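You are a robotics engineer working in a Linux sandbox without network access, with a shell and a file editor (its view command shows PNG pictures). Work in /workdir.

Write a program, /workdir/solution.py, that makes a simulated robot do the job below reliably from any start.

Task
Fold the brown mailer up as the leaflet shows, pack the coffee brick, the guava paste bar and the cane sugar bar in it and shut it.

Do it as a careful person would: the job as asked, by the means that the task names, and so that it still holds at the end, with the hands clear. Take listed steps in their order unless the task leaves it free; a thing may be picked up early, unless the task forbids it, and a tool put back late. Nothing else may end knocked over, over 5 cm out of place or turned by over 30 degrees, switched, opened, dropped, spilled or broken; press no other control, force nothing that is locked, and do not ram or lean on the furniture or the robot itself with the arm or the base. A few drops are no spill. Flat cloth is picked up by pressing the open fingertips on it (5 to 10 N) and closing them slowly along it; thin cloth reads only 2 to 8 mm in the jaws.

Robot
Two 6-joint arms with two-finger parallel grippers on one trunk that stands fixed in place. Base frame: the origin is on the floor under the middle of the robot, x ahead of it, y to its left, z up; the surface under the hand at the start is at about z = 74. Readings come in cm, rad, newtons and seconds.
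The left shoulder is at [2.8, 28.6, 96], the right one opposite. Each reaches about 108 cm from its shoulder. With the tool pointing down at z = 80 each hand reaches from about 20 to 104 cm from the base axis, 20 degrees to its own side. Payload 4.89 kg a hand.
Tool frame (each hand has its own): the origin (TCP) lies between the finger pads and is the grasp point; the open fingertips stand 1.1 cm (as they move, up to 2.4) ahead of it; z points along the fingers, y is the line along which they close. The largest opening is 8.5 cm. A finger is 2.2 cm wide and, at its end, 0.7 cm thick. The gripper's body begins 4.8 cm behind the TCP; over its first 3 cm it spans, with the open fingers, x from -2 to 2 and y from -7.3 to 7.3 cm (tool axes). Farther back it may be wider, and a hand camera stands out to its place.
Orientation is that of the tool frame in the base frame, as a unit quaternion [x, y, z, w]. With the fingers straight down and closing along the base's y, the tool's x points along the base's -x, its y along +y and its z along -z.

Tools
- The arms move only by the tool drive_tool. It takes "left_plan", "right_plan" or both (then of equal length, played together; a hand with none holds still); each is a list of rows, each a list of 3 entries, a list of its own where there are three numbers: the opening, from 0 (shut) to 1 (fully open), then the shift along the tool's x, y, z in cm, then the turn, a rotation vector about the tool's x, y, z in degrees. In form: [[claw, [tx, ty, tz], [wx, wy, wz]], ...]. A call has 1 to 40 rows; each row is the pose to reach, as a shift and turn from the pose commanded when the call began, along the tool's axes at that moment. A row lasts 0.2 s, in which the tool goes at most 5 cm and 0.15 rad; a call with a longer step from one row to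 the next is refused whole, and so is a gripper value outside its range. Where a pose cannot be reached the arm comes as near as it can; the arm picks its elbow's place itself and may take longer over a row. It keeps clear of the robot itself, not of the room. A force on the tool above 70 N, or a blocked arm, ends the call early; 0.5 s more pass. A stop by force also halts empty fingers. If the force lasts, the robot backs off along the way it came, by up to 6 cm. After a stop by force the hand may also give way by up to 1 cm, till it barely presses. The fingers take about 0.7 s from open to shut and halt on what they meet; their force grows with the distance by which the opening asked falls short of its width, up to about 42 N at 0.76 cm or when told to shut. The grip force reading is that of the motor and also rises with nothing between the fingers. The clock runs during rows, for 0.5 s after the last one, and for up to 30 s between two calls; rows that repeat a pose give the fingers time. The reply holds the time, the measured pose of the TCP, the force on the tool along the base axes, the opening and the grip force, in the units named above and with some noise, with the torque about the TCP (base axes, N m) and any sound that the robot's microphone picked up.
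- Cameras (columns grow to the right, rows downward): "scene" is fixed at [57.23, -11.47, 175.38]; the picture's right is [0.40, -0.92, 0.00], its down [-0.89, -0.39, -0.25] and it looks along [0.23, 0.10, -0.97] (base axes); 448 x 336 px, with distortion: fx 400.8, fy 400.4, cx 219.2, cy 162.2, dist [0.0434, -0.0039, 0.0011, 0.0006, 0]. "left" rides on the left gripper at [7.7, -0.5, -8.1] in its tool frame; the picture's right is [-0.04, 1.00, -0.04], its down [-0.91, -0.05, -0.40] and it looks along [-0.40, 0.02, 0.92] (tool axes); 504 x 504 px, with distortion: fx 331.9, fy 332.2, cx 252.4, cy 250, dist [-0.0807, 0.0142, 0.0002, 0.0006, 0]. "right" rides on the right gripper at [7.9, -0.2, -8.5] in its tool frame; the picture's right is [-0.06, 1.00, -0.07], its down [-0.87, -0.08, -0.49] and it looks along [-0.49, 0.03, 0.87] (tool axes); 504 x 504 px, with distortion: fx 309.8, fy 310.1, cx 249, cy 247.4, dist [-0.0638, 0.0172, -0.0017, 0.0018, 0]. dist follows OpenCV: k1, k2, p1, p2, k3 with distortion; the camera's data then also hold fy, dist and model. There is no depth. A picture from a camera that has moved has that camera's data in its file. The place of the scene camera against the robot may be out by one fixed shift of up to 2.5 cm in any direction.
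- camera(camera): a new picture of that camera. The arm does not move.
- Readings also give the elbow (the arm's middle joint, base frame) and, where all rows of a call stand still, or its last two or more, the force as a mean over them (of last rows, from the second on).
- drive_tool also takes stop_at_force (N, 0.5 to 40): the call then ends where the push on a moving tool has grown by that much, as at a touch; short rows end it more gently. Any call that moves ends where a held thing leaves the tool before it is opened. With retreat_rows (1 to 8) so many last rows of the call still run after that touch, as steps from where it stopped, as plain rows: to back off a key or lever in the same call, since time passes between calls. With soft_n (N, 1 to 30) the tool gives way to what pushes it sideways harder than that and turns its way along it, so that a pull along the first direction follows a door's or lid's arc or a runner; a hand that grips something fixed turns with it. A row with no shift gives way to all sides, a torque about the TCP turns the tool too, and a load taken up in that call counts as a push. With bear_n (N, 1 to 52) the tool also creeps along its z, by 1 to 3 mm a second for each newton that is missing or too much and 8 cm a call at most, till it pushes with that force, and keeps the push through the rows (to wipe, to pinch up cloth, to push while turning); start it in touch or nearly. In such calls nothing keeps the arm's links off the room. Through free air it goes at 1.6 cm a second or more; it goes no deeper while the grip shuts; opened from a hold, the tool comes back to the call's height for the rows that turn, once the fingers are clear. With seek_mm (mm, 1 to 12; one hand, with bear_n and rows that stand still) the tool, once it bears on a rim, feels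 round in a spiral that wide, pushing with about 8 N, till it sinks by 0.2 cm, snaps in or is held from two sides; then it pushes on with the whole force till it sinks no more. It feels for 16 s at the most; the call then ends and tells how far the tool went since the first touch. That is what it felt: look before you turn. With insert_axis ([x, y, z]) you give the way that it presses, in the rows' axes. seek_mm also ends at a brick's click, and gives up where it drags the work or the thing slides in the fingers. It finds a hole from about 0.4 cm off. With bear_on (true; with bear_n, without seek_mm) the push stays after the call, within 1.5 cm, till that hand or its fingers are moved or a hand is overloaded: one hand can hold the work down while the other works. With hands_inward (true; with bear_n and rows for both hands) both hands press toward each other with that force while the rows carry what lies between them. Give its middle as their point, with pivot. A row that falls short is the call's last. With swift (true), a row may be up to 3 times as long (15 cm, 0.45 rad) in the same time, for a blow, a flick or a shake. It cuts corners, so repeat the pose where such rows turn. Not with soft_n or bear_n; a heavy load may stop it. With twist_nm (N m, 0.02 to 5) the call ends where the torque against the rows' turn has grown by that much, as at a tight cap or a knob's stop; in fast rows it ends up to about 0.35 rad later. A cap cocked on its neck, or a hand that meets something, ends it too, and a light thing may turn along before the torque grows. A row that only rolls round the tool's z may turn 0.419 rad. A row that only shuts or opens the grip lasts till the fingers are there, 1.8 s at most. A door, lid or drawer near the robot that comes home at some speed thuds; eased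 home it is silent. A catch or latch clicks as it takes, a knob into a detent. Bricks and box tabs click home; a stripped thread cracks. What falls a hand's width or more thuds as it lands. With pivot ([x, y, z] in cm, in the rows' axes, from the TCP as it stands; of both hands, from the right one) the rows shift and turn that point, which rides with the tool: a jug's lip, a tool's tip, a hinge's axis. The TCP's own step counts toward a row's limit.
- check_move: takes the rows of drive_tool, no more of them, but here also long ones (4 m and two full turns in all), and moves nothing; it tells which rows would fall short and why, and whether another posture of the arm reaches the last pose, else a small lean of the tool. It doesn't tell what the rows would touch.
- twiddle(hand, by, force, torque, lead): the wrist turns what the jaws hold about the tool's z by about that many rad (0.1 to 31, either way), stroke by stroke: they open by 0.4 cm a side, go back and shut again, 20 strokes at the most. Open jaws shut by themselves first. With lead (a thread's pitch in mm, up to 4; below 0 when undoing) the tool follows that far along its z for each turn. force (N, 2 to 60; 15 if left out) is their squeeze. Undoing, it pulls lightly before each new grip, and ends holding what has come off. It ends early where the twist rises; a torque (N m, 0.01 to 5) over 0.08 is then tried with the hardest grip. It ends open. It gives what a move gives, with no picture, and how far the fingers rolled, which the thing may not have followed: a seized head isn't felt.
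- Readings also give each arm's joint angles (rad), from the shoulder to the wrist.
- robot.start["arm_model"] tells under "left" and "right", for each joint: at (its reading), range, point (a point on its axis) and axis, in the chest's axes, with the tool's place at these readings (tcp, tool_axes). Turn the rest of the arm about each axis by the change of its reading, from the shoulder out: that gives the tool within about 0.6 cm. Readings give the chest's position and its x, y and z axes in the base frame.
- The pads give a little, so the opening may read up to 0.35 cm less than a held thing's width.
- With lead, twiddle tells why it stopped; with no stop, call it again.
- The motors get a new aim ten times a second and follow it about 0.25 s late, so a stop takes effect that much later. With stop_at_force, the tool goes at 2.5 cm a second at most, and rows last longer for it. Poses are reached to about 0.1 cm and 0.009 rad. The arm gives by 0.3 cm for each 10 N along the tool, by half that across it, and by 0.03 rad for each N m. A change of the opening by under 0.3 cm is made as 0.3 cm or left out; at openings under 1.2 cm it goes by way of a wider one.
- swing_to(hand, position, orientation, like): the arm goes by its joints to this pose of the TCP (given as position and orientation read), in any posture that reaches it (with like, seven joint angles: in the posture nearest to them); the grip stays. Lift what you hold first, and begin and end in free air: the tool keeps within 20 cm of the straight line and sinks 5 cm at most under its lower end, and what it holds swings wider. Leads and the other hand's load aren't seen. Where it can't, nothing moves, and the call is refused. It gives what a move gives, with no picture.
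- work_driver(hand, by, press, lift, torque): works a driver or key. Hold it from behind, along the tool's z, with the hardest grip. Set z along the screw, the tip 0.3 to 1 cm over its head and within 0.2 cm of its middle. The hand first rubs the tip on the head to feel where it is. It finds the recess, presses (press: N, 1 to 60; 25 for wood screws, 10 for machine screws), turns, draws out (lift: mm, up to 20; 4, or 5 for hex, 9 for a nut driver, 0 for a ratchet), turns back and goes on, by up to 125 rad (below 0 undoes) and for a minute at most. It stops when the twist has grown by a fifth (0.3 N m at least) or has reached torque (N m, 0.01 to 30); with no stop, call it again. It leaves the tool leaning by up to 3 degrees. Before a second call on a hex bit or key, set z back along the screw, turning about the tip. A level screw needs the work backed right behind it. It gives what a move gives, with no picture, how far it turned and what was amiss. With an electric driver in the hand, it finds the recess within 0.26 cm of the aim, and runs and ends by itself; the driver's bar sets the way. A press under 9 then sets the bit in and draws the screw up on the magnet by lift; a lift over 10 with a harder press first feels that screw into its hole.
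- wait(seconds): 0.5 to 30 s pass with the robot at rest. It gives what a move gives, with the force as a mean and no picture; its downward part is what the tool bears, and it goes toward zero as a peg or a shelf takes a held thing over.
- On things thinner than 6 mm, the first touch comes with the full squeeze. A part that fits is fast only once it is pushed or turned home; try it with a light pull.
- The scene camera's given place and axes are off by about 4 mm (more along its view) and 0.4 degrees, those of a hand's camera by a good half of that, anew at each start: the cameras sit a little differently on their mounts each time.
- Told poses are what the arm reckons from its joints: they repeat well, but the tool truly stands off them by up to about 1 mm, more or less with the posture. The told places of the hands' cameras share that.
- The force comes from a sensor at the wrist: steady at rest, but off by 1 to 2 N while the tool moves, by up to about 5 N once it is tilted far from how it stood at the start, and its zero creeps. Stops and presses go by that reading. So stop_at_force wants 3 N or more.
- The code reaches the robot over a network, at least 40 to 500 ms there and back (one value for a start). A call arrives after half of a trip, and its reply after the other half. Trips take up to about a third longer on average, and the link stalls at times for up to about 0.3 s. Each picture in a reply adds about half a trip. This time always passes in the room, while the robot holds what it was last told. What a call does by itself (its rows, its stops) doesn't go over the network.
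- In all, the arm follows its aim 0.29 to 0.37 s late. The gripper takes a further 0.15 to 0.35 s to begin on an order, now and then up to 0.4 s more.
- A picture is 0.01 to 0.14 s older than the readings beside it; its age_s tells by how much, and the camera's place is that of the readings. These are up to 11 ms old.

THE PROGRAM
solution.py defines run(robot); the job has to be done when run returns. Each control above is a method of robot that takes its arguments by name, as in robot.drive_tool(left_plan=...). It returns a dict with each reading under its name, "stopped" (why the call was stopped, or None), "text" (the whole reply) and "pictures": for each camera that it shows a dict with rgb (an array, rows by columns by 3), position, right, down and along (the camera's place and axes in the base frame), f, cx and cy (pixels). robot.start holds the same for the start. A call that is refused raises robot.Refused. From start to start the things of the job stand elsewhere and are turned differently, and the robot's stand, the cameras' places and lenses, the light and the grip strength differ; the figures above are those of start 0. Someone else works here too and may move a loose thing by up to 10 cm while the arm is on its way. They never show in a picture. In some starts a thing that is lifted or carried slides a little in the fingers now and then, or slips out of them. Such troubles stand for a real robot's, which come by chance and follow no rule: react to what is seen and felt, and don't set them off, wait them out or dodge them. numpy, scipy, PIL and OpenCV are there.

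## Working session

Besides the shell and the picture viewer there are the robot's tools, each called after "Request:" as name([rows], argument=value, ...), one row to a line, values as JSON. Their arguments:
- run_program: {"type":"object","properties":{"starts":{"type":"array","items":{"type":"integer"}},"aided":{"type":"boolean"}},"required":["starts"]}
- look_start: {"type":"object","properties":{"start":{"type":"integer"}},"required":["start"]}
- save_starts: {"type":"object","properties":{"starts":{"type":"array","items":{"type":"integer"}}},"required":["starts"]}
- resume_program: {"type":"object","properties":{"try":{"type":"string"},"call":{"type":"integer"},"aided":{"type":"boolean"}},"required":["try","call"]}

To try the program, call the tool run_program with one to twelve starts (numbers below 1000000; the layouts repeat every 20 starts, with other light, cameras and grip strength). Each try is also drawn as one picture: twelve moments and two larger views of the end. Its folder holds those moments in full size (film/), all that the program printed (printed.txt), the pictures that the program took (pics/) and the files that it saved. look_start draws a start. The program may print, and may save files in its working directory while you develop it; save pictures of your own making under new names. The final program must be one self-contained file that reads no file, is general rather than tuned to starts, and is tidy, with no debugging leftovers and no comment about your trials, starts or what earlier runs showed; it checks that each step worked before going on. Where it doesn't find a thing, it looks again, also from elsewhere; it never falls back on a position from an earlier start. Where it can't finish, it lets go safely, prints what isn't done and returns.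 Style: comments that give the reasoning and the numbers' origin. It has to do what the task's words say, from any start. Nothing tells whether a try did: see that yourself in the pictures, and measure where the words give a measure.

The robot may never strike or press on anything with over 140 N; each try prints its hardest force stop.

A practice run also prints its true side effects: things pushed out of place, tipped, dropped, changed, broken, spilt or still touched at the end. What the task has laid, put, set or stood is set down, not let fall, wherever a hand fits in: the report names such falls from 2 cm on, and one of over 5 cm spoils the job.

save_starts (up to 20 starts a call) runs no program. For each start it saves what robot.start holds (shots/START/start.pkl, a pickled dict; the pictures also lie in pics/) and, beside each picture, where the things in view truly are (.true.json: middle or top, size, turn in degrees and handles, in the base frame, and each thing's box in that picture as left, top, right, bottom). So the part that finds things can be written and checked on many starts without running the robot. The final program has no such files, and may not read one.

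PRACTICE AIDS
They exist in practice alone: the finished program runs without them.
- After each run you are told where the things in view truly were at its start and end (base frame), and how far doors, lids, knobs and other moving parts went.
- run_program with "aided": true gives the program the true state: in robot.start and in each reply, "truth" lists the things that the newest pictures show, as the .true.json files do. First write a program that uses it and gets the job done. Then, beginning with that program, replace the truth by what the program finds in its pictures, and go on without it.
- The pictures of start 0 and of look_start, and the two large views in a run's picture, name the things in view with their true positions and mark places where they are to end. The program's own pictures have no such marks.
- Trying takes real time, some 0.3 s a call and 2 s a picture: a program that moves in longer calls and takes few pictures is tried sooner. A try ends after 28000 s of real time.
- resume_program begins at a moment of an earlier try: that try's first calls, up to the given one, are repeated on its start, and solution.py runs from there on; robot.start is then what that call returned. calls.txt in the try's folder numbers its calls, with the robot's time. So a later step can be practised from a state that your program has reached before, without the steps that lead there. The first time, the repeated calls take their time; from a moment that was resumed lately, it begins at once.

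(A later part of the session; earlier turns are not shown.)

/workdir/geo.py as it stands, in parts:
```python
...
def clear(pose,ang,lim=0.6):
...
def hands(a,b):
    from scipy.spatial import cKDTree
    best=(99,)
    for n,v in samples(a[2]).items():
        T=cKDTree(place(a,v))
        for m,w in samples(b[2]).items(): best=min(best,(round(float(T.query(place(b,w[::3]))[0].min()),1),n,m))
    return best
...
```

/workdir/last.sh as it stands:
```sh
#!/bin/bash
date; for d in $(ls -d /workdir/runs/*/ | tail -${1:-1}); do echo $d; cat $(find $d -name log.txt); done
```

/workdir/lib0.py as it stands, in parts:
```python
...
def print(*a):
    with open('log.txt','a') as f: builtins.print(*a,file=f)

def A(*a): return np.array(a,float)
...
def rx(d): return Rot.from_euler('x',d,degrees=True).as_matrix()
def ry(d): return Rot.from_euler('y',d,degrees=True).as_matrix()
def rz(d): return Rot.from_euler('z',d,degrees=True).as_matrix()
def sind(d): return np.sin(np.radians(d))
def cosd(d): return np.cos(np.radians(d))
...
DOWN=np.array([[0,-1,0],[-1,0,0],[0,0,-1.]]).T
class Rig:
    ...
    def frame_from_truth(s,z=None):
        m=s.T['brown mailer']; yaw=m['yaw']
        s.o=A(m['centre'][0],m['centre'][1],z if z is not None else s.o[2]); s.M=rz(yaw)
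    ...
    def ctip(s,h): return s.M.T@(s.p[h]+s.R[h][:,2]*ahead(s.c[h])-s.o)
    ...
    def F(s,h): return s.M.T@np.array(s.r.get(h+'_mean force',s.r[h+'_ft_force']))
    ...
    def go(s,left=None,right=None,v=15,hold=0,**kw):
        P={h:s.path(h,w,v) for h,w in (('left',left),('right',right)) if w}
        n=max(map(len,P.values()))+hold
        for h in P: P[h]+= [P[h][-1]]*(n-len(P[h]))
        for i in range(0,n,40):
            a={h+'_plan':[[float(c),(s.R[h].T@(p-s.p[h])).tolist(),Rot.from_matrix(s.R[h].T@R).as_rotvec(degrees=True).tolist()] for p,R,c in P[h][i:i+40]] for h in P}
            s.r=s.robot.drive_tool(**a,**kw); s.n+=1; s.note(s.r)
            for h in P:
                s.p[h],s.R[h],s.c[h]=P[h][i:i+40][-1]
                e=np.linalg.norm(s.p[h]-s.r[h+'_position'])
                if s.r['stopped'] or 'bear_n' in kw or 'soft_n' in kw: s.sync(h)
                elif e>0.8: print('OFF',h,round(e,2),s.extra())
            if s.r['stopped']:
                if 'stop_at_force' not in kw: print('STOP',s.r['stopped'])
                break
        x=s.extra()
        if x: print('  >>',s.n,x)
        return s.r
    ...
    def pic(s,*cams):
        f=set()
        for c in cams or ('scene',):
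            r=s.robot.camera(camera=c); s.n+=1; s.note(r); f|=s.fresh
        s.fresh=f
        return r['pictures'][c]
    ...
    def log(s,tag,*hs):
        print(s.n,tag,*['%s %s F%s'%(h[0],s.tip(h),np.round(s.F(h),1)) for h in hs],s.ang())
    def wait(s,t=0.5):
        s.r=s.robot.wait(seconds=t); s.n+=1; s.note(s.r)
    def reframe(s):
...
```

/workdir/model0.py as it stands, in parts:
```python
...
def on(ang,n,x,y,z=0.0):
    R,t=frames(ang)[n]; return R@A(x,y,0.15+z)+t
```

```bash
cd /workdir && cp e1.py e_back.py
sed -i 's/elif e>0.8:/elif e>2.2:/' lib0.py
cat >> lib0.py <<'E'
def press(g,h,d,N,step=0.25,n=6):
    F0=g.F(h)
    for k in range(n):
        f=-(g.F(h)-F0)@d
        if f>N*0.85: break
        g.go(**{h:[(g.ctip(h)+d*np.clip((N-f)/25,0.1,step),)]})
    g.log('press',h)
E
cat > e1.py <<'E'
def run(robot):
    g=Rig(robot); g.frame_from_truth(g.T['brown mailer']['foot_top_z'][0]); g.reframe()
    RL=rz(-35)@ry(-45)@DOWN
    g.go(left=[((-5,4,15),RL,0),((0,4,0.8),)],right=[((8,-14,22),DOWN,0.7),((0,-13.2,6),)],v=22)
    g.pic('right','left')
    g.go(right=[((0,-13.2,0.5),),((0,-12.9,0.0),)])
    press(g,'left',A(0,0,-1),35,1.0)
    press(g,'right',A(0,1,0),14,0.5)
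    r=-g.ctip('right')[1]-1.1-5.15+.4
    g.go(right=[((0,-4.75-1.1-r*cosd(a),r*sind(a)+.2*(a/50)),) for a in range(5,46,5)],v=4); g.log('prefold','right')
    g.go(right=[((0,-13.3,5.5),),((0,-13.3,0.3),)]); g.log('rel','right'); g.reframe()
    def wp(a):
        e=on(dict(front=a),'front',0,-11.68,-.15); c=on(dict(front=a),'front',0,-10.2,-.15)
        return ((0,min(e[1],c[1])-1.1+(.2 if a<50 else 0),min(c[2],e[2]-1.3) if a<90 else c[2]),)
    a0=15
    for a1,dw in((60,0),(90,0),(90,20),(120,0),(150,0),(172,0),(172,10)):
        g.go(right=[wp(a) for a in np.linspace(a0,a1,12)],v=12); g.log('front%d'%a1,'right')
        g.wait(1); g.log('  w','right')
        if dw: g.wait(dw); g.wait(1); g.log('  dwell','right')
        a0=a1*0.3
        g.go(right=[wp(a) for a in np.linspace(a1,a0,12)],v=20); g.log('  rel')
        g.wait(1); g.log('  w','right')
        if dw:
            g.wait(5); g.log('  w5'); g.wait(20); g.log('  w25')
E
cat lib0.py model0.py e1.py > solution.py
```

```text
(no output)
```

Request:
run_program(starts=[17,22], aided=true)

```text
start 17: the program ran to its end; ended at 173 s after 47 calls; force stops 0; side effects: gift box is still touched; picture: runs/010_start17/film.png
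truly, at the start (base frame, cm): brown mailer middle [58.0, -13.9, 74.6], turned -82.0 degrees; coffee brick middle [76.7, -34.4, 75.5], turned -75.0 degrees; brown mailer inside top [58.4, -13.8, 74.7], turned -82.0 degrees; guava paste bar middle [59.0, 16.0, 75.3], turned 51.0 degrees; cane sugar bar middle [74.2, -43.4, 75.3], turned 9.0 degrees; brown mailer right inner wall middle [60.9, -33.3, 74.6], turned to -0.0 degrees (shut 90.0, open 0.0); brown mailer right wall top middle [60.4, -29.9, 74.6], turned to -0.0 degrees (shut 90.0, open 0.0); brown mailer left inner wall middle [55.1, 5.6, 74.6], turned to -0.0 degrees (shut 90.0, open 0.0); brown mailer left wall top middle [55.7, 2.2, 74.6], turned to -0.0 degrees (shut 90.0, open 0.0); brown mailer right outer wall middle [59.9, -26.3, 74.6], turned to -0.0 degrees (shut 90.0, open 0.0); brown mailer right front ear middle [51.5, -26.2, 74.6], turned to -0.0 degrees (shut 90.0, open 0.0); brown mailer left outer wall middle [56.2, -1.4, 74.6], turned to -0.0 degrees (shut 90.0, open 0.0); brown mailer left back ear middle [64.5, -1.5, 74.6], turned to 0.0 degrees (shut 90.0, open 0.0); brown mailer left front ear middle [48.2, -3.9, 74.6], turned to -0.0 degrees (shut 90.0, open 0.0); brown mailer right back ear middle [67.8, -23.8, 74.6], turned to 0.0 degrees (shut 90.0, open 0.0); brown mailer left lid wing middle [72.9, -1.0, 74.6], turned to 0.0 degrees (shut 90.0, open 0.0)
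truly, at the end (base frame, cm): brown mailer middle [61.1, -13.5, 74.6], turned -82.0 degrees; coffee brick middle [76.7, -34.4, 75.5], turned -75.0 degrees; brown mailer inside top [61.5, -13.4, 74.7], turned -82.0 degrees; guava paste bar middle [59.0, 16.0, 75.3], turned 51.0 degrees; cane sugar bar middle [74.2, -43.4, 75.3], turned 9.0 degrees; brown mailer back wall middle [69.5, -12.3, 74.6], turned to -0.0 degrees (shut 90.0, open 0.0); brown mailer front wall middle [56.2, -14.2, 77.8], turned to 93.0 degrees (shut 90.0, open 0.0); brown mailer left outer wall middle [59.3, -1.0, 74.6], turned to -0.0 degrees (shut 90.0, open 0.0); brown mailer left front ear middle [53.2, -3.8, 77.7], turned to -41.2 degrees (shut 90.0, open 0.0); brown mailer right front ear middle [56.3, -25.0, 77.7], turned to -41.2 degrees (shut 90.0, open 0.0); brown mailer right back ear middle [70.9, -23.4, 74.6], turned to 0.0 degrees (shut 90.0, open 0.0); brown mailer right outer wall middle [63.0, -26.0, 74.6], turned to 0.0 degrees (shut 90.0, open 0.0); brown mailer lid middle [77.6, -11.1, 74.6], turned to 0.0 degrees (shut 90.0, open 0.0); brown mailer left wall top middle [58.8, 2.5, 74.6], turned to 0.0 degrees (shut 90.0, open 0.0); brown mailer left lid wing middle [76.0, -0.6, 74.6], turned to 0.0 degrees (shut 90.0, open 0.0); brown mailer right wall top middle [63.5, -29.5, 74.6], turned to 0.0 degrees (shut 90.0, open 0.0)
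truly, parts that move: brown mailer right inner wall turns from 90 (shut) to 0 (open) degrees: -0 at the start, -0 to -0 on the way, -0 at the end; brown mailer right wall top turns from 90 (shut) to 0 (open) degrees: -0 at the start, -0 to -0 on the way, 0 at the end; brown mailer left inner wall turns from 90 (shut) to 0 (open) degrees: -0 at the start, -0 to -0 on the way, -0 at the end; brown mailer left wall top turns from 90 (shut) to 0 (open) degrees: -0 at the start, -0 to -0 on the way, 0 at the end; brown mailer right outer wall turns from 90 (shut) to 0 (open) degrees: -0 at the start, -0 to 0.1 on the way, 0 at the end; brown mailer right front ear turns from 90 (shut) to 0 (open) degrees: -0 at the start, -78 to -0 on the way, -41.2 at the end; brown mailer left outer wall turns from 90 (shut) to 0 (open) degrees: -0 at the start, -0 to 0.1 on the way, -0 at the end; brown mailer left back ear turns from 90 (shut) to 0 (open) degrees: 0 at the start, 0 to 0.1 on the way, 0.1 at the end

start 22: the program ran to its end; ended at 178 s after 47 calls; force stops 0; side effects: gift box is still touched; picture: runs/010_start22/film.png
truly, at the start (base frame, cm): brown mailer middle [59.9, -13.2, 74.8], turned -90.0 degrees; coffee brick middle [52.8, 13.2, 75.6], turned 76.0 degrees; brown mailer inside top [60.3, -13.2, 75.0], turned -90.0 degrees; guava paste bar middle [73.6, -46.8, 75.5], turned -141.0 degrees; cane sugar bar middle [51.6, -48.8, 75.6], turned -114.0 degrees; brown mailer left inner wall middle [60.0, 6.5, 74.8], turned to -0.0 degrees (shut 90.0, open 0.0); brown mailer left wall top middle [60.0, 3.0, 74.8], turned to -0.0 degrees (shut 90.0, open 0.0); brown mailer left outer wall middle [59.9, -0.6, 74.8], turned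 to -0.0 degrees (shut 90.0, open 0.0); brown mailer left front ear middle [51.7, -1.9, 74.8], turned to -0.0 degrees (shut 90.0, open 0.0); brown mailer left back ear middle [68.2, -2.0, 74.8], turned to 0.0 degrees (shut 90.0, open 0.0); brown mailer right inner wall middle [59.7, -32.9, 74.8], turned to -0.0 degrees (shut 90.0, open 0.0); brown mailer front wall middle [51.5, -13.2, 74.8], turned to 0.0 degrees (shut 90.0, open 0.0); brown mailer right wall top middle [59.7, -29.4, 74.8], turned to -0.0 degrees (shut 90.0, open 0.0); brown mailer left lid wing middle [76.5, -2.8, 74.8], turned to 0.0 degrees (shut 90.0, open 0.0); brown mailer back wall middle [68.3, -13.3, 74.8], turned to -0.0 degrees (shut 90.0, open 0.0); brown mailer right outer wall middle [59.8, -25.8, 74.8], turned to -0.0 degrees (shut 90.0, open 0.0)
truly, at the end (base frame, cm): brown mailer middle [63.9, -13.4, 74.8], turned -90.0 degrees; coffee brick middle [52.8, 13.2, 75.6], turned 76.0 degrees; brown mailer inside top [64.3, -13.5, 75.0], turned -90.0 degrees; guava paste bar middle [73.6, -46.8, 75.5], turned -141.0 degrees; cane sugar bar middle [51.6, -48.8, 75.6], turned -114.0 degrees; brown mailer front wall middle [58.9, -13.4, 78.0], turned to 92.3 degrees (shut 90.0, open 0.0); brown mailer back wall middle [72.3, -13.5, 74.8], turned to -0.0 degrees (shut 90.0, open 0.0); brown mailer left outer wall middle [64.0, -0.8, 74.8], turned to -0.0 degrees (shut 90.0, open 0.0); brown mailer left front ear middle [57.5, -2.7, 78.0], turned to -41.7 degrees (shut 90.0, open 0.0); brown mailer left back ear middle [72.3, -2.3, 74.8], turned to 0.0 degrees (shut 90.0, open 0.0); brown mailer right front ear middle [57.3, -24.1, 78.0], turned to -41.6 degrees (shut 90.0, open 0.0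); brown mailer right outer wall middle [63.8, -26.0, 74.8], turned to -0.0 degrees (shut 90.0, open 0.0); brown mailer right back ear middle [72.1, -24.8, 74.8], turned to 0.0 degrees (shut 90.0, open 0.0); brown mailer left wall top middle [64.0, 2.7, 74.8], turned to 0.0 degrees (shut 90.0, open 0.0); brown mailer lid middle [80.6, -13.6, 74.8], turned to 0.0 degrees (shut 90.0, open 0.0); brown mailer left lid wing middle [80.6, -3.0, 74.8], turned to 0.0 degrees (shut 90.0, open 0.0)
truly, parts that move: brown mailer left inner wall turns from 90 (shut) to 0 (open) degrees: -0 at the start, -0 to -0 on the way, -0 at the end; brown mailer left wall top turns from 90 (shut) to 0 (open) degrees: -0 at the start, -0 to -0 on the way, 0 at the end; brown mailer left outer wall turns from 90 (shut) to 0 (open) degrees: -0 at the start, -0 to 0.2 on the way, -0 at the end; brown mailer left front ear turns from 90 (shut) to 0 (open) degrees: -0 at the start, -78.4 to -0 on the way, -41.7 at the end; brown mailer left back ear turns from 90 (shut) to 0 (open) degrees: 0 at the start, 0 to 0 on the way, 0 at the end; brown mailer right inner wall turns from 90 (shut) to 0 (open) degrees: -0 at the start, -0 to -0 on the way, -0 at the end; brown mailer front wall turns from 90 (shut) to 0 (open) degrees: 0 at the start, 0 to 161.4 on the way, 92.3 at the end; brown mailer right wall top turns from 90 (shut) to 0 (open) degrees: -0 at the start, -0 to -0 on the way, 0 at the end
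```

```bash
cd /workdir && ./last.sh 2 </dev/null
```

```text
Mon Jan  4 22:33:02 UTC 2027
/workdir/runs/010_start17/
6 press l 0.04 4.00 0.64 F -6.5 -11.1 34.8 M[0.  0.  0.2] y-82 t0
9 press r -0.04 -12.46 0.03 F 1.5 -12.4 2.8 M[0.  0.3 0.2] y-82 t0
10 prefold r -0.02 -10.55 4.57 F 1.3 -9.6 4.1 front=44 M[0.1 0.4 0.2] y-82 t0
11 rel r -0.09 -13.41 0.38 F 0.2 0.1 0.4 front=17.2
12 front60 r -0.06 -9.80 4.45 F 0.7 -2.8 -1.3 front=57.3 back=0.7 M[0.  0.  0.2] y-82 t1
13   w r -0.07 -9.78 4.45 F 0.9 -2.7 -1.4 
14   rel front=18.3 back=0 M[0.  0.  0.2] y-82 t0
15   w r -0.05 -12.43 0.84 F 1.2 -3.2 2.5 
16 front90 r -0.05 -6.49 5.29 F 0.4 -3.3 1.7 front=89
17   w r -0.05 -6.48 5.29 F 0.6 -2.9 1.8 
18   rel front=47
19   w r -0.09 -12.02 1.75 F 0.8 0.5 0.0 
20 front90 r -0.03 -6.55 5.30 F 0.1 -2.5 0.9 front=88.4
21   w r -0.03 -6.56 5.30 F 0.5 -1.9 0.6 
23   dwell r -0.03 -6.56 5.30 F 0.8 -1.9 0.5 
24   rel front=50.6
25   w r -0.03 -11.99 1.74 F 0.5 0.6 0.2 
26   w5 
27   w25 
28 front120 r -0.01 -4.01 4.74 F 0.8 -2.6 2.3 front=117
29   w r -0.01 -3.99 4.73 F 1.6 -2.2 2.2 
30   rel front=63.5
31   w r -0.07 -11.52 2.62 F 0.2 0.5 0.3 
32 front150 r -0.03 -2.22 3.23 F -0.1 -7.8 10.4 front=143 fearR=-15 fearL=-15
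33   w r -0.03 -2.13 3.14 F -0.0 -6.1 8.7 front=144.6 fearR=-21.9 fearL=-21.9
34   rel front=78.9 fearR=-7.3 fearL=-7.3
35   w r -0.03 -10.86 3.43 F 0.2 0.6 0.4 
36 front172 r -0.05 -1.43 1.72 F 1.9 -9.2 18.5 front=161.2 fearR=-77.5 fearL=-77.5
37   w r -0.05 -1.42 1.71 F 1.8 -9.4 18.4 
STOP stopped in row 6 (right hand): the held thing left the tool; the commanded pose is now the measured one
  >> 38 ['stopped in row 6 (right hand): the held thing left the tool; the commanded pose is now the measured one']
38   rel front=120.9 fearR=-41.2 fearL=-41.2
39   w r -0.02 -3.73 4.50 F 0.3 0.0 0.4 front=120.1 M[0.  0.1 0.2] y-82 t0
40 front172 r 0.01 -1.22 1.56 F 1.2 -3.7 14.2 front=153.4 fearR=-47.4 fearL=-47.4 M[0.  2.2 0.2] y-82 t0
41   w r 0.01 -1.14 1.42 F 1.1 -1.8 12.0 front=156.6 fearR=-59.8 fearL=-59.8
43   dwell r 0.03 -1.12 1.38 F 1.0 -0.5 9.9 front=157.6 fearR=-63.5 fearL=-63.5
44   rel front=93 fearR=-41.2 fearL=-41.2 M[0.  2.7 0.2] y-82 t0
45   w r -0.01 -10.44 3.88 F 0.7 0.4 0.3 
46   w5 
47   w25 
/workdir/runs/010_start22/
6 press l 0.04 4.03 0.59 F -5.1 -9.6 33.1 M[0.  0.  0.1] y-90 t0
9 press r -0.00 -12.53 0.08 F -0.3 -12.6 3.8 M[-0.   0.2  0.1] y-90 t0
10 prefold r 0.03 -10.59 4.59 F 2.0 -8.8 3.0 front=44.1 M[-0.   0.3  0.1] y-90 t0
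11 rel r 0.02 -13.35 0.34 F -0.2 0.5 0.7 front=17.4
12 front60 r 0.00 -9.86 4.42 F 1.3 -3.3 -1.3 front=56.3 back=0.8 M[0.  0.  0.2] y-90 t1
13   w r -0.01 -9.83 4.44 F 1.2 -3.3 -1.5 
14   rel front=21.8 back=0 M[0.  0.  0.1] y-90 t0
15   w r 0.03 -12.33 0.76 F -0.1 0.2 0.5 
16 front90 r -0.02 -6.55 5.28 F -0.6 -3.2 1.1 front=88.3
17   w r -0.02 -6.51 5.28 F -0.7 -3.1 1.1 
18   rel front=47
19   w r 0.04 -12.00 1.70 F -0.3 0.3 0.5 
20 front90 r 0.00 -6.51 5.24 F -0.5 -2.9 1.5 front=88.3
21   w r 0.00 -6.46 5.22 F -0.3 -2.9 1.4 
23   dwell r 0.00 -6.46 5.21 F 0.0 -2.4 1.1 
24   rel front=51.1
25   w r -0.01 -11.95 1.71 F -0.1 0.4 0.8 
26   w5 
27   w25 
28 front120 r 0.02 -3.96 4.69 F 0.0 -2.7 3.1 front=117.3
29   w r 0.02 -3.95 4.68 F -0.1 -2.4 3.5 
30   rel front=63.8
31   w r -0.01 -11.50 2.62 F 0.0 0.5 0.7 
32 front150 r -0.02 -2.20 3.19 F 0.5 -8.3 10.9 front=143.2 fearR=-15.5 fearL=-15.5
33   w r 0.02 -2.10 3.18 F 0.1 -6.6 9.1 front=145.8 fearR=-23.8 fearL=-23.8
34   rel front=79.5 fearR=-8.2 fearL=-8.2
35   w r -0.00 -10.85 3.39 F 0.0 0.5 0.9 
36 front172 r -0.03 -1.41 1.83 F 0.2 -9.7 20.2 front=161.4 fearR=-78 fearL=-78 M[-0.   0.1  0.1] y-90 t0
37   w r -0.03 -1.40 1.83 F -0.0 -9.6 20.2 
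STOP stopped in row 6 (right hand): the held thing left the tool; the commanded pose is now the measured one
  >> 38 ['stopped in row 6 (right hand): the held thing left the tool; the commanded pose is now the measured one']
38   rel front=120.6 fearR=-41.6 fearL=-41.6
39   w r 0.00 -3.71 4.49 F -0.1 -0.1 1.0 front=119.3 M[-0.   0.2  0.1] y-90 t0
40 front172 r -0.04 -1.17 1.43 F -0.5 -2.3 10.7 front=151.9 fearR=-46.2 fearL=-46.2 M[0.2 3.1 0.1] y-90 t0
41   w r -0.01 -1.17 1.27 F -1.4 -0.5 7.4 front=150.4 M[0.2 3.2 0.1] y-90 t0
43   dwell r -0.01 -1.17 1.27 F -1.3 -0.5 7.4 
44   rel front=92.3 fearR=-41.7 fearL=-41.7 M[0.2 3.7 0.1] y-90 t0
45   w r 0.04 -10.42 3.87 F 0.3 0.5 0.5 
46   w5 
47   w25 
```

```bash
cd /workdir && cp e1.py e_front.py
cat > t1.py <<'E'
from geo import *
print('holder inside for lid raise')
for tl,az,y in((35,0,0),(25,0,0),(30,10,0.5),(15,30,0)):
    p=((0,y,.5),rz(az)@ry(-tl)@DOWN,0); print(tl,az,clear(p,dict(front=75,back=85,lid=14,tuck=25),1.5))
p=((-17.5,0,.7),ry(-30)@rz(-90)@DOWN,.7); print('flap',clear(p,dict(front=75,back=135,lid=12,tuck=22),2))
up=dict(front=75,back=75,lid=7,tuck=20)
H=((-2,0,.3),DOWN,.7); print('vert',clear(H,up,2))
for tl in(45,60):
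 for roll in (90,-90):
  for nm,s,w in(('fearR',-1,'front'),('bearR',1,'back')):
    R=rx(-15*s)@ry(tl)@rz(roll)@DOWN
    for a,x,off,gap in((0,12.5,-.9,0),(60,12.3,2.6,0),(90,9.5,1.2,4),(160,6,0.6,1.4)):
        ang=dict(up); ang[nm]=a
        if s>0: ang['fearR']=88
        p=(on(ang,w,x,s*8.3,off),R,gap/8.5); print(tl,roll,nm,a,p[0].round(1),' '.join(clear(p,ang,.5).split()[:4]),hands(H,p))
E
python3 t1.py | sed 's/np.float64//g;s/array//g'
```

```text
holder inside for lid raise
35 0 pad+/base:-0.22 wr3/wingL:0.06 pad+/table:0.08 pad-/base:0.20 body/wingL:0.49 pad-/table:0.50 wr3/tuck:0.55 wr3/lid:0.66 body/lid:0.77 wr2/tuck:1.13 fol+/base:1.17 body/tuck:1.46 fol+/table:1.47
25 0 wr3/tuck:-1.92 wr2/tuck:-0.12 wr3/lid:-0.11 pad+/base:-0.11 pad+/table:0.19 pad-/base:0.20 body/lid:0.26 wr3/wingL:0.37 pad-/table:0.50 body/tuck:0.69 body/wingL:0.79 fol+/base:1.43
30 10 pad+/base:-0.17 wr3/tuck:0.03 pad+/table:0.13 pad-/base:0.20 wr2/tuck:0.39 pad-/table:0.50 wr3/wingL:1.04 wr3/lid:1.18 fol+/base:1.31 body/wingL:1.36 body/lid:1.41
15 30 wr3/tuck:-0.55 pad+/base:0.01 wr2/tuck:0.11 pad-/base:0.20 pad+/table:0.31 pad-/table:0.50
flap pad+/innerL:-0.15 pad-/innerL:-0.15 pad+/table:0.15 pad-/table:0.15 pad+/topL:0.84 pad-/topL:0.84 pad+/outerL:1.18 pad-/outerL:1.18 fol+/innerL:1.20 fol-/innerL:1.20 fol+/table:1.50 fol-/table:1.50
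vert pad+/base:-0.00 pad-/base:-0.00 pad+/table:0.30 pad-/table:0.30 fol+/base:1.70 fol-/base:1.70 wr2/tuck:1.88 fol+/table:2.00 fol-/table:2.00
45 90 fearR 0 [12.5 -6.8  3. ] fol-/fearR:-0.14 pad-/fearR:0.02 (9.5, 'fol-', 'pad-')
45 90 fearR 60 [12.3 -3.5  3.9] pad-/fearR:0.37 (7.8, 'fol-', 'pad+')
45 90 fearR 90 [ 9.5 -4.8  3.5] pad-/fearR:-0.43 (4.8, 'cou-', 'pad-')
45 90 fearR 160 [ 6.  -5.4  3.3] pad-/fearR:-0.24 pad+/front:-0.07 pad+/fearR:-0.04 spr+/front:0.09 (3.2, 'fol-', 'pad-')
45 90 bearR 0 [12.5  6.8  3. ] fol+/bearR:-0.14 pad+/bearR:0.02 (9.5, 'fol-', 'pad+')
45 90 bearR 60 [12.3  3.5  3.9] pad+/bearR:0.37 (7.8, 'fol-', 'pad+')
45 90 bearR 90 [9.5 4.8 3.5] pad+/bearR:-0.43 body/wingR:-0.22 (4.8, 'cou-', 'pad+')
45 90 bearR 160 [6.  5.4 3.3] body/wingR:-2.38 pad+/bearR:-0.24 pad-/back:-0.07 pad-/bearR:-0.04 (3.3, 'fol-', 'pad+')
45 -90 fearR 0 [12.5 -6.8  3. ] fol+/fearR:-0.14 pad+/fearR:0.02 (9.3, 'fol-', 'pad+')
45 -90 fearR 60 [12.3 -3.5  3.9] pad+/fearR:0.37 (7.6, 'cou-', 'pad+')
45 -90 fearR 90 [ 9.5 -4.8  3.5] pad+/fearR:-0.43 (4.8, 'cou-', 'pad+')
45 -90 fearR 160 [ 6.  -5.4  3.3] pad+/fearR:-0.24 pad-/front:-0.07 pad-/fearR:-0.04 spr-/front:0.09 (3.2, 'fol-', 'pad+')
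45 -90 bearR 0 [12.5  6.8  3. ] fol-/bearR:-0.14 pad-/bearR:0.02 (9.3, 'fol-', 'pad-')
45 -90 bearR 60 [12.3  3.5  3.9] pad-/bearR:0.37 (7.6, 'cou-', 'pad-')
45 -90 bearR 90 [9.5 4.8 3.5] pad-/bearR:-0.43 body/wingR:-0.22 (4.8, 'cou-', 'pad-')
45 -90 bearR 160 [6.  5.4 3.3] body/wingR:-2.38 cam/tuck:-1.50 pad-/bearR:-0.24 pad+/back:-0.07 (3.2, 'fol-', 'pad-')
60 90 fearR 0 [12.5 -6.8  3. ] cam/table:-1.16 pad-/fearR:0.02 fol-/fearR:0.02 (9.6, 'fol-', 'pad-')
60 90 fearR 60 [12.3 -3.5  3.9] cam/table:-0.25 (8.0, 'fol-', 'pad+')
60 90 fearR 90 [ 9.5 -4.8  3.5] cam/table:-0.69 pad-/fearR:-0.20 cam/innerR:-0.13 (5.0, 'cou-', 'pad-')
60 90 fearR 160 [ 6.  -5.4  3.3] cam/table:-0.76 cam/innerR:-0.55 pad-/fearR:-0.16 pad+/front:-0.07 (3.3, 'fol-', 'pad-')
60 90 bearR 0 [12.5  6.8  3. ] cam/table:-1.16 pad+/bearR:0.02 fol+/bearR:0.02 (9.6, 'fol-', 'pad+')
60 90 bearR 60 [12.3  3.5  3.9] cam/table:-0.25 (8.0, 'fol-', 'pad+')
60 90 bearR 90 [9.5 4.8 3.5] cam/table:-0.69 pad+/bearR:-0.20 cam/innerR:-0.13 (5.0, 'cou-', 'pad+')
60 90 bearR 160 [6.  5.4 3.3] body/wingR:-0.80 cam/table:-0.76 cam/innerR:-0.55 pad+/bearR:-0.16 (3.4, 'fol-', 'pad+')
60 -90 fearR 0 [12.5 -6.8  3. ] pad+/fearR:0.02 fol+/fearR:0.02 (9.5, 'cou-', 'pad+')
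60 -90 fearR 60 [12.3 -3.5  3.9]  (7.9, 'cou-', 'pad+')
60 -90 fearR 90 [ 9.5 -4.8  3.5] pad+/fearR:-0.20 (5.0, 'cou-', 'pad+')
60 -90 fearR 160 [ 6.  -5.4  3.3] pad+/fearR:-0.16 pad-/front:-0.07 pad-/fearR:-0.06 fol-/front:0.18 (3.3, 'fol-', 'pad+')
60 -90 bearR 0 [12.5  6.8  3. ] pad-/bearR:0.02 fol-/bearR:0.02 (9.5, 'cou-', 'pad-')
60 -90 bearR 60 [12.3  3.5  3.9]  (7.9, 'cou-', 'pad-')
60 -90 bearR 90 [9.5 4.8 3.5] pad-/bearR:-0.20 (5.0, 'cou-', 'pad-')
60 -90 bearR 160 [6.  5.4 3.3] body/wingR:-0.80 pad-/bearR:-0.16 pad+/back:-0.07 pad+/bearR:-0.06 (3.3, 'fol-', 'pad-')
```

```bash
cd /workdir && ls && cat lib0.py model0.py
```

```text
e1.py
e_back.py
e_front.py
geo.py
last.sh
lib0.py
model0.py
pics
runs
shots
solution.py
start0
t1.py
tab.py
tab2.py
v
vis0.py
import numpy as np
from scipy.spatial.transform import Rotation as Rot, Slerp
np.set_printoptions(precision=2, suppress=True, linewidth=200)
HANDS=('left','right')
import builtins
def print(*a):
    with open('log.txt','a') as f: builtins.print(*a,file=f)

def A(*a): return np.array(a,float)
def unit(v):
    v=np.asarray(v,float); return v/np.linalg.norm(v)
def rx(d): return Rot.from_euler('x',d,degrees=True).as_matrix()
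def ry(d): return Rot.from_euler('y',d,degrees=True).as_matrix()
def rz(d): return Rot.from_euler('z',d,degrees=True).as_matrix()
def sind(d): return np.sin(np.radians(d))
def cosd(d): return np.cos(np.radians(d))
def ahead(claw): return 1.1+np.sqrt(5.75**2-(3.7-4.27*(1-claw))**2)-4.4
# tool down, camera toward mailer -y
DOWN=np.array([[0,-1,0],[-1,0,0],[0,0,-1.]]).T
class Rig:
    def __init__(s,robot):
        s.robot=robot; s.r=robot.start; s.n=0
        if 'left_position' not in s.r: s.r=robot.wait(seconds=0.5)
        s.p={};s.R={};s.c={}
        for h in HANDS:
            s.sync(h); s.c[h]=float(np.clip(s.r[h+'_finger_gap']/8.5,0,1))
        s.o=np.zeros(3); s.M=np.eye(3); s.T={}
        s.note(robot.start)
    def note(s,r):
        s.fresh=set()
        for t in r.get('truth') or []:
            s.T[t['name']]=t; s.fresh.add(t['name'])
    def frame_from_truth(s,z=None):
        m=s.T['brown mailer']; yaw=m['yaw']
        s.o=A(m['centre'][0],m['centre'][1],z if z is not None else s.o[2]); s.M=rz(yaw)
    def sync(s,h):
        s.p[h]=np.array(s.r[h+'_position']); s.R[h]=Rot.from_quat(s.r[h+'_orientation']).as_matrix()
    def tip(s,h):
        R=Rot.from_quat(s.r[h+'_orientation']).as_matrix()
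        return s.M.T@(np.array(s.r[h+'_position'])+R[:,2]*ahead(s.c[h])-s.o)
    def ctip(s,h): return s.M.T@(s.p[h]+s.R[h][:,2]*ahead(s.c[h])-s.o)
    def cR(s,h): return s.M.T@s.R[h]
    def F(s,h): return s.M.T@np.array(s.r.get(h+'_mean force',s.r[h+'_ft_force']))
    def path(s,h,wps,v):
        t,R,c=s.ctip(h),s.cR(h),s.c[h]; out=[]
        for w in wps:
            t1=t if w[0] is None else np.asarray(w[0],float)
            R1=w[1] if len(w)>1 and w[1] is not None else R
            c1=w[2] if len(w)>2 else c
            rv=Rot.from_matrix(R.T@R1).as_rotvec()
            n=max(1,int(np.ceil(max(np.linalg.norm(t1-t)/(v*0.2),np.linalg.norm(rv)/0.13)-1e-6)))
            for k in range(1,n+1):
                a=k/n; Rk=s.M@R@Rot.from_rotvec(rv*a).as_matrix(); ck=c+(c1-c)*a
                out.append((s.o+s.M@(t+(t1-t)*a)-Rk[:,2]*ahead(ck),Rk,ck))
            t,R,c=t1,R1,c1
        return out
    def go(s,left=None,right=None,v=15,hold=0,**kw):
        P={h:s.path(h,w,v) for h,w in (('left',left),('right',right)) if w}
        n=max(map(len,P.values()))+hold
        for h in P: P[h]+= [P[h][-1]]*(n-len(P[h]))
        for i in range(0,n,40):
            a={h+'_plan':[[float(c),(s.R[h].T@(p-s.p[h])).tolist(),Rot.from_matrix(s.R[h].T@R).as_rotvec(degrees=True).tolist()] for p,R,c in P[h][i:i+40]] for h in P}
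            s.r=s.robot.drive_tool(**a,**kw); s.n+=1; s.note(s.r)
            for h in P:
                s.p[h],s.R[h],s.c[h]=P[h][i:i+40][-1]
                e=np.linalg.norm(s.p[h]-s.r[h+'_position'])
                if s.r['stopped'] or 'bear_n' in kw or 'soft_n' in kw: s.sync(h)
                elif e>2.2: print('OFF',h,round(e,2),s.extra())
            if s.r['stopped']:
                if 'stop_at_force' not in kw: print('STOP',s.r['stopped'])
                break
        x=s.extra()
        if x: print('  >>',s.n,x)
        return s.r
    def extra(s):
        return [l for l in s.r['text'].split('\n') if not l.startswith(('t:','left_','right_','chest','left joints','right joints'))]
    def pic(s,*cams):
        f=set()
        for c in cams or ('scene',):
            r=s.robot.camera(camera=c); s.n+=1; s.note(r); f|=s.fresh
        s.fresh=f
        return r['pictures'][c]
    def ang(s):
        o=[]
        for n in sorted(s.fresh):
            t=s.T[n]
            if 'now' in t and abs(t['now'])>0.5: o.append(''.join(w[0] for w in n.split()[2:])+'=%g'%t['now'])
        if 'brown mailer' in s.fresh:
            m=s.T['brown mailer']; o.append('M%s y%g t%g'%(s.M.T@(m['centre']-s.o),m['yaw'],m['tilt']))
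        return ' '.join(o)
    def log(s,tag,*hs):
        print(s.n,tag,*['%s %s F%s'%(h[0],s.tip(h),np.round(s.F(h),1)) for h in hs],s.ang())
    def wait(s,t=0.5):
        s.r=s.robot.wait(seconds=t); s.n+=1; s.note(s.r)
    def reframe(s):
        m=s.T['brown mailer']; s.o[:2]=m['centre'][:2]
        P={'left outer wall':(-9.33,0),'right outer wall':(9.33,0),'front wall':(0,-5.15),'back wall':(0,5.15)}
        yaw=m['yaw']; num=den=0
        for n,p in P.items():
            n='brown mailer '+n
            if n in s.fresh:
                q=(rz(-yaw)@(np.array(s.T[n]['pivot'])-m['centre']))[:2]; num+=p[0]*q[1]-p[1]*q[0]; den+=p[0]**2+p[1]**2
        s.M=rz(yaw+(np.clip(np.degrees(num/den),-.5,.5) if den else 0))
NAMES={'front':'front wall','back':'back wall','lid':'lid','tuck':'tuck flap'}
for _t,_w in(('R','right'),('L','left')):
    NAMES.update({'outer'+_t:_w+' outer wall','top'+_t:_w+' wall top','inner'+_t:_w+' inner wall','fear'+_t:_w+' front ear','bear'+_t:_w+' back ear','wing'+_t:_w+' lid wing'})
def tang(g):
    return {k:g.T['brown mailer '+v]['now'] for k,v in NAMES.items() if 'brown mailer '+v in g.T}
def _ang(s):
    o=['%s=%g'%(k,s.T['brown mailer '+v]['now']) for k,v in NAMES.items() if 'brown mailer '+v in s.fresh and abs(s.T['brown mailer '+v]['now']-s.__dict__.setdefault('seen',{}).get(k,0))>0.6 and not s.seen.__setitem__(k,s.T['brown mailer '+v]['now'])]
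    if 'brown mailer' in s.fresh:
        m=s.T['brown mailer']; t='M%s y%g t%g'%(np.round(s.M.T@(m['centre']-s.o),1),m['yaw'],m['tilt'])
        if t!=s.__dict__.get('lastM'): o.append(t); s.lastM=t
    return ' '.join(o)
Rig.ang=_ang
def _log(s,tag,*hs): print(s.n,tag,*['%s %.2f %.2f %.2f F %.1f %.1f %.1f'%(h[0],*s.tip(h),*s.F(h)) for h in hs],s.ang())
Rig.log=_log
def press(g,h,d,N,step=0.25,n=6):
    F0=g.F(h)
    for k in range(n):
        f=-(g.F(h)-F0)@d
        if f>N*0.85: break
        g.go(**{h:[(g.ctip(h)+d*np.clip((N-f)/25,0.1,step),)]})
    g.log('press',h)
def _panels():
    def both(h): return h+[(-x,y) for x,y in h[::-1]]
    P={'base':(None,(0,0),(1,0),both([(9.33,-5.15),(9.33,5.15)])),
       'front':('base',(0,-5.15),(-1,0),both([(9.0,-11.68),(9.0,-5.15)])),
       'back':('base',(0,5.15),(1,0),both([(9.0,5.15),(9.0,11.7)])),
       'lid':('back',(0,11.72),(1,0),both([(8.22,11.72),(8.22,21.63)])),
       'tuck':('lid',(0,21.63),(1,0),both([(7.75,21.63),(7.75,25.4),(7.5,26.4),(6.75,27.17),(5.7,27.45)]))}
    side={'outer':('base',9.33,[(9.33,-5.28),(15.84,-5.28),(15.84,5.28),(9.33,5.28)]),
          'top':('outer',15.84,[(15.84,-4.87),(16.51,-4.87),(16.51,4.87),(15.84,4.87)]),
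          'inner':('top',16.51,[(16.51,-4.87),(22.85,-4.55),(22.85,4.55),(16.51,4.87)]),
          'fear':('front',9.0,[(9,-11.45),(11.25,-11.25),(13.75,-9.85),(13.75,-5.9),(13.4,-5.5),(9,-5.45)]),
          'bear':('back',9.0,[(9,5.45),(13.4,5.5),(13.75,5.9),(13.75,9.85),(11.25,11.25),(9,11.45)]),
          'wing':('lid',8.22,[(8.22,11.9),(9.6,12.2),(10.9,12.9),(12.2,14),(13.8,16.1),(13.8,19),(8.22,20.9)])}
    for s,t in((1,'R'),(-1,'L')):
        for n,(par,x,poly) in side.items():
            P[n+t]=(par+t if par in side else par,(s*x,0),(0,-s),[(s*a,b) for a,b in poly][::s])
    return P
PANELS=_panels()
def frames(ang):
    F={}
    for n,(par,piv,ax,_) in PANELS.items():
        if par is None: F[n]=(np.eye(3),np.zeros(3)); continue
        R=Rot.from_rotvec(A(*ax,0)*np.radians(ang.get(n,0))).as_matrix(); p=A(*piv,0.15)
        Rp,tp=F[par]; F[n]=(Rp@R,Rp@(p-R@p)+tp)
    return F
def on(ang,n,x,y,z=0.0):
    R,t=frames(ang)[n]; return R@A(x,y,0.15+z)+t
```

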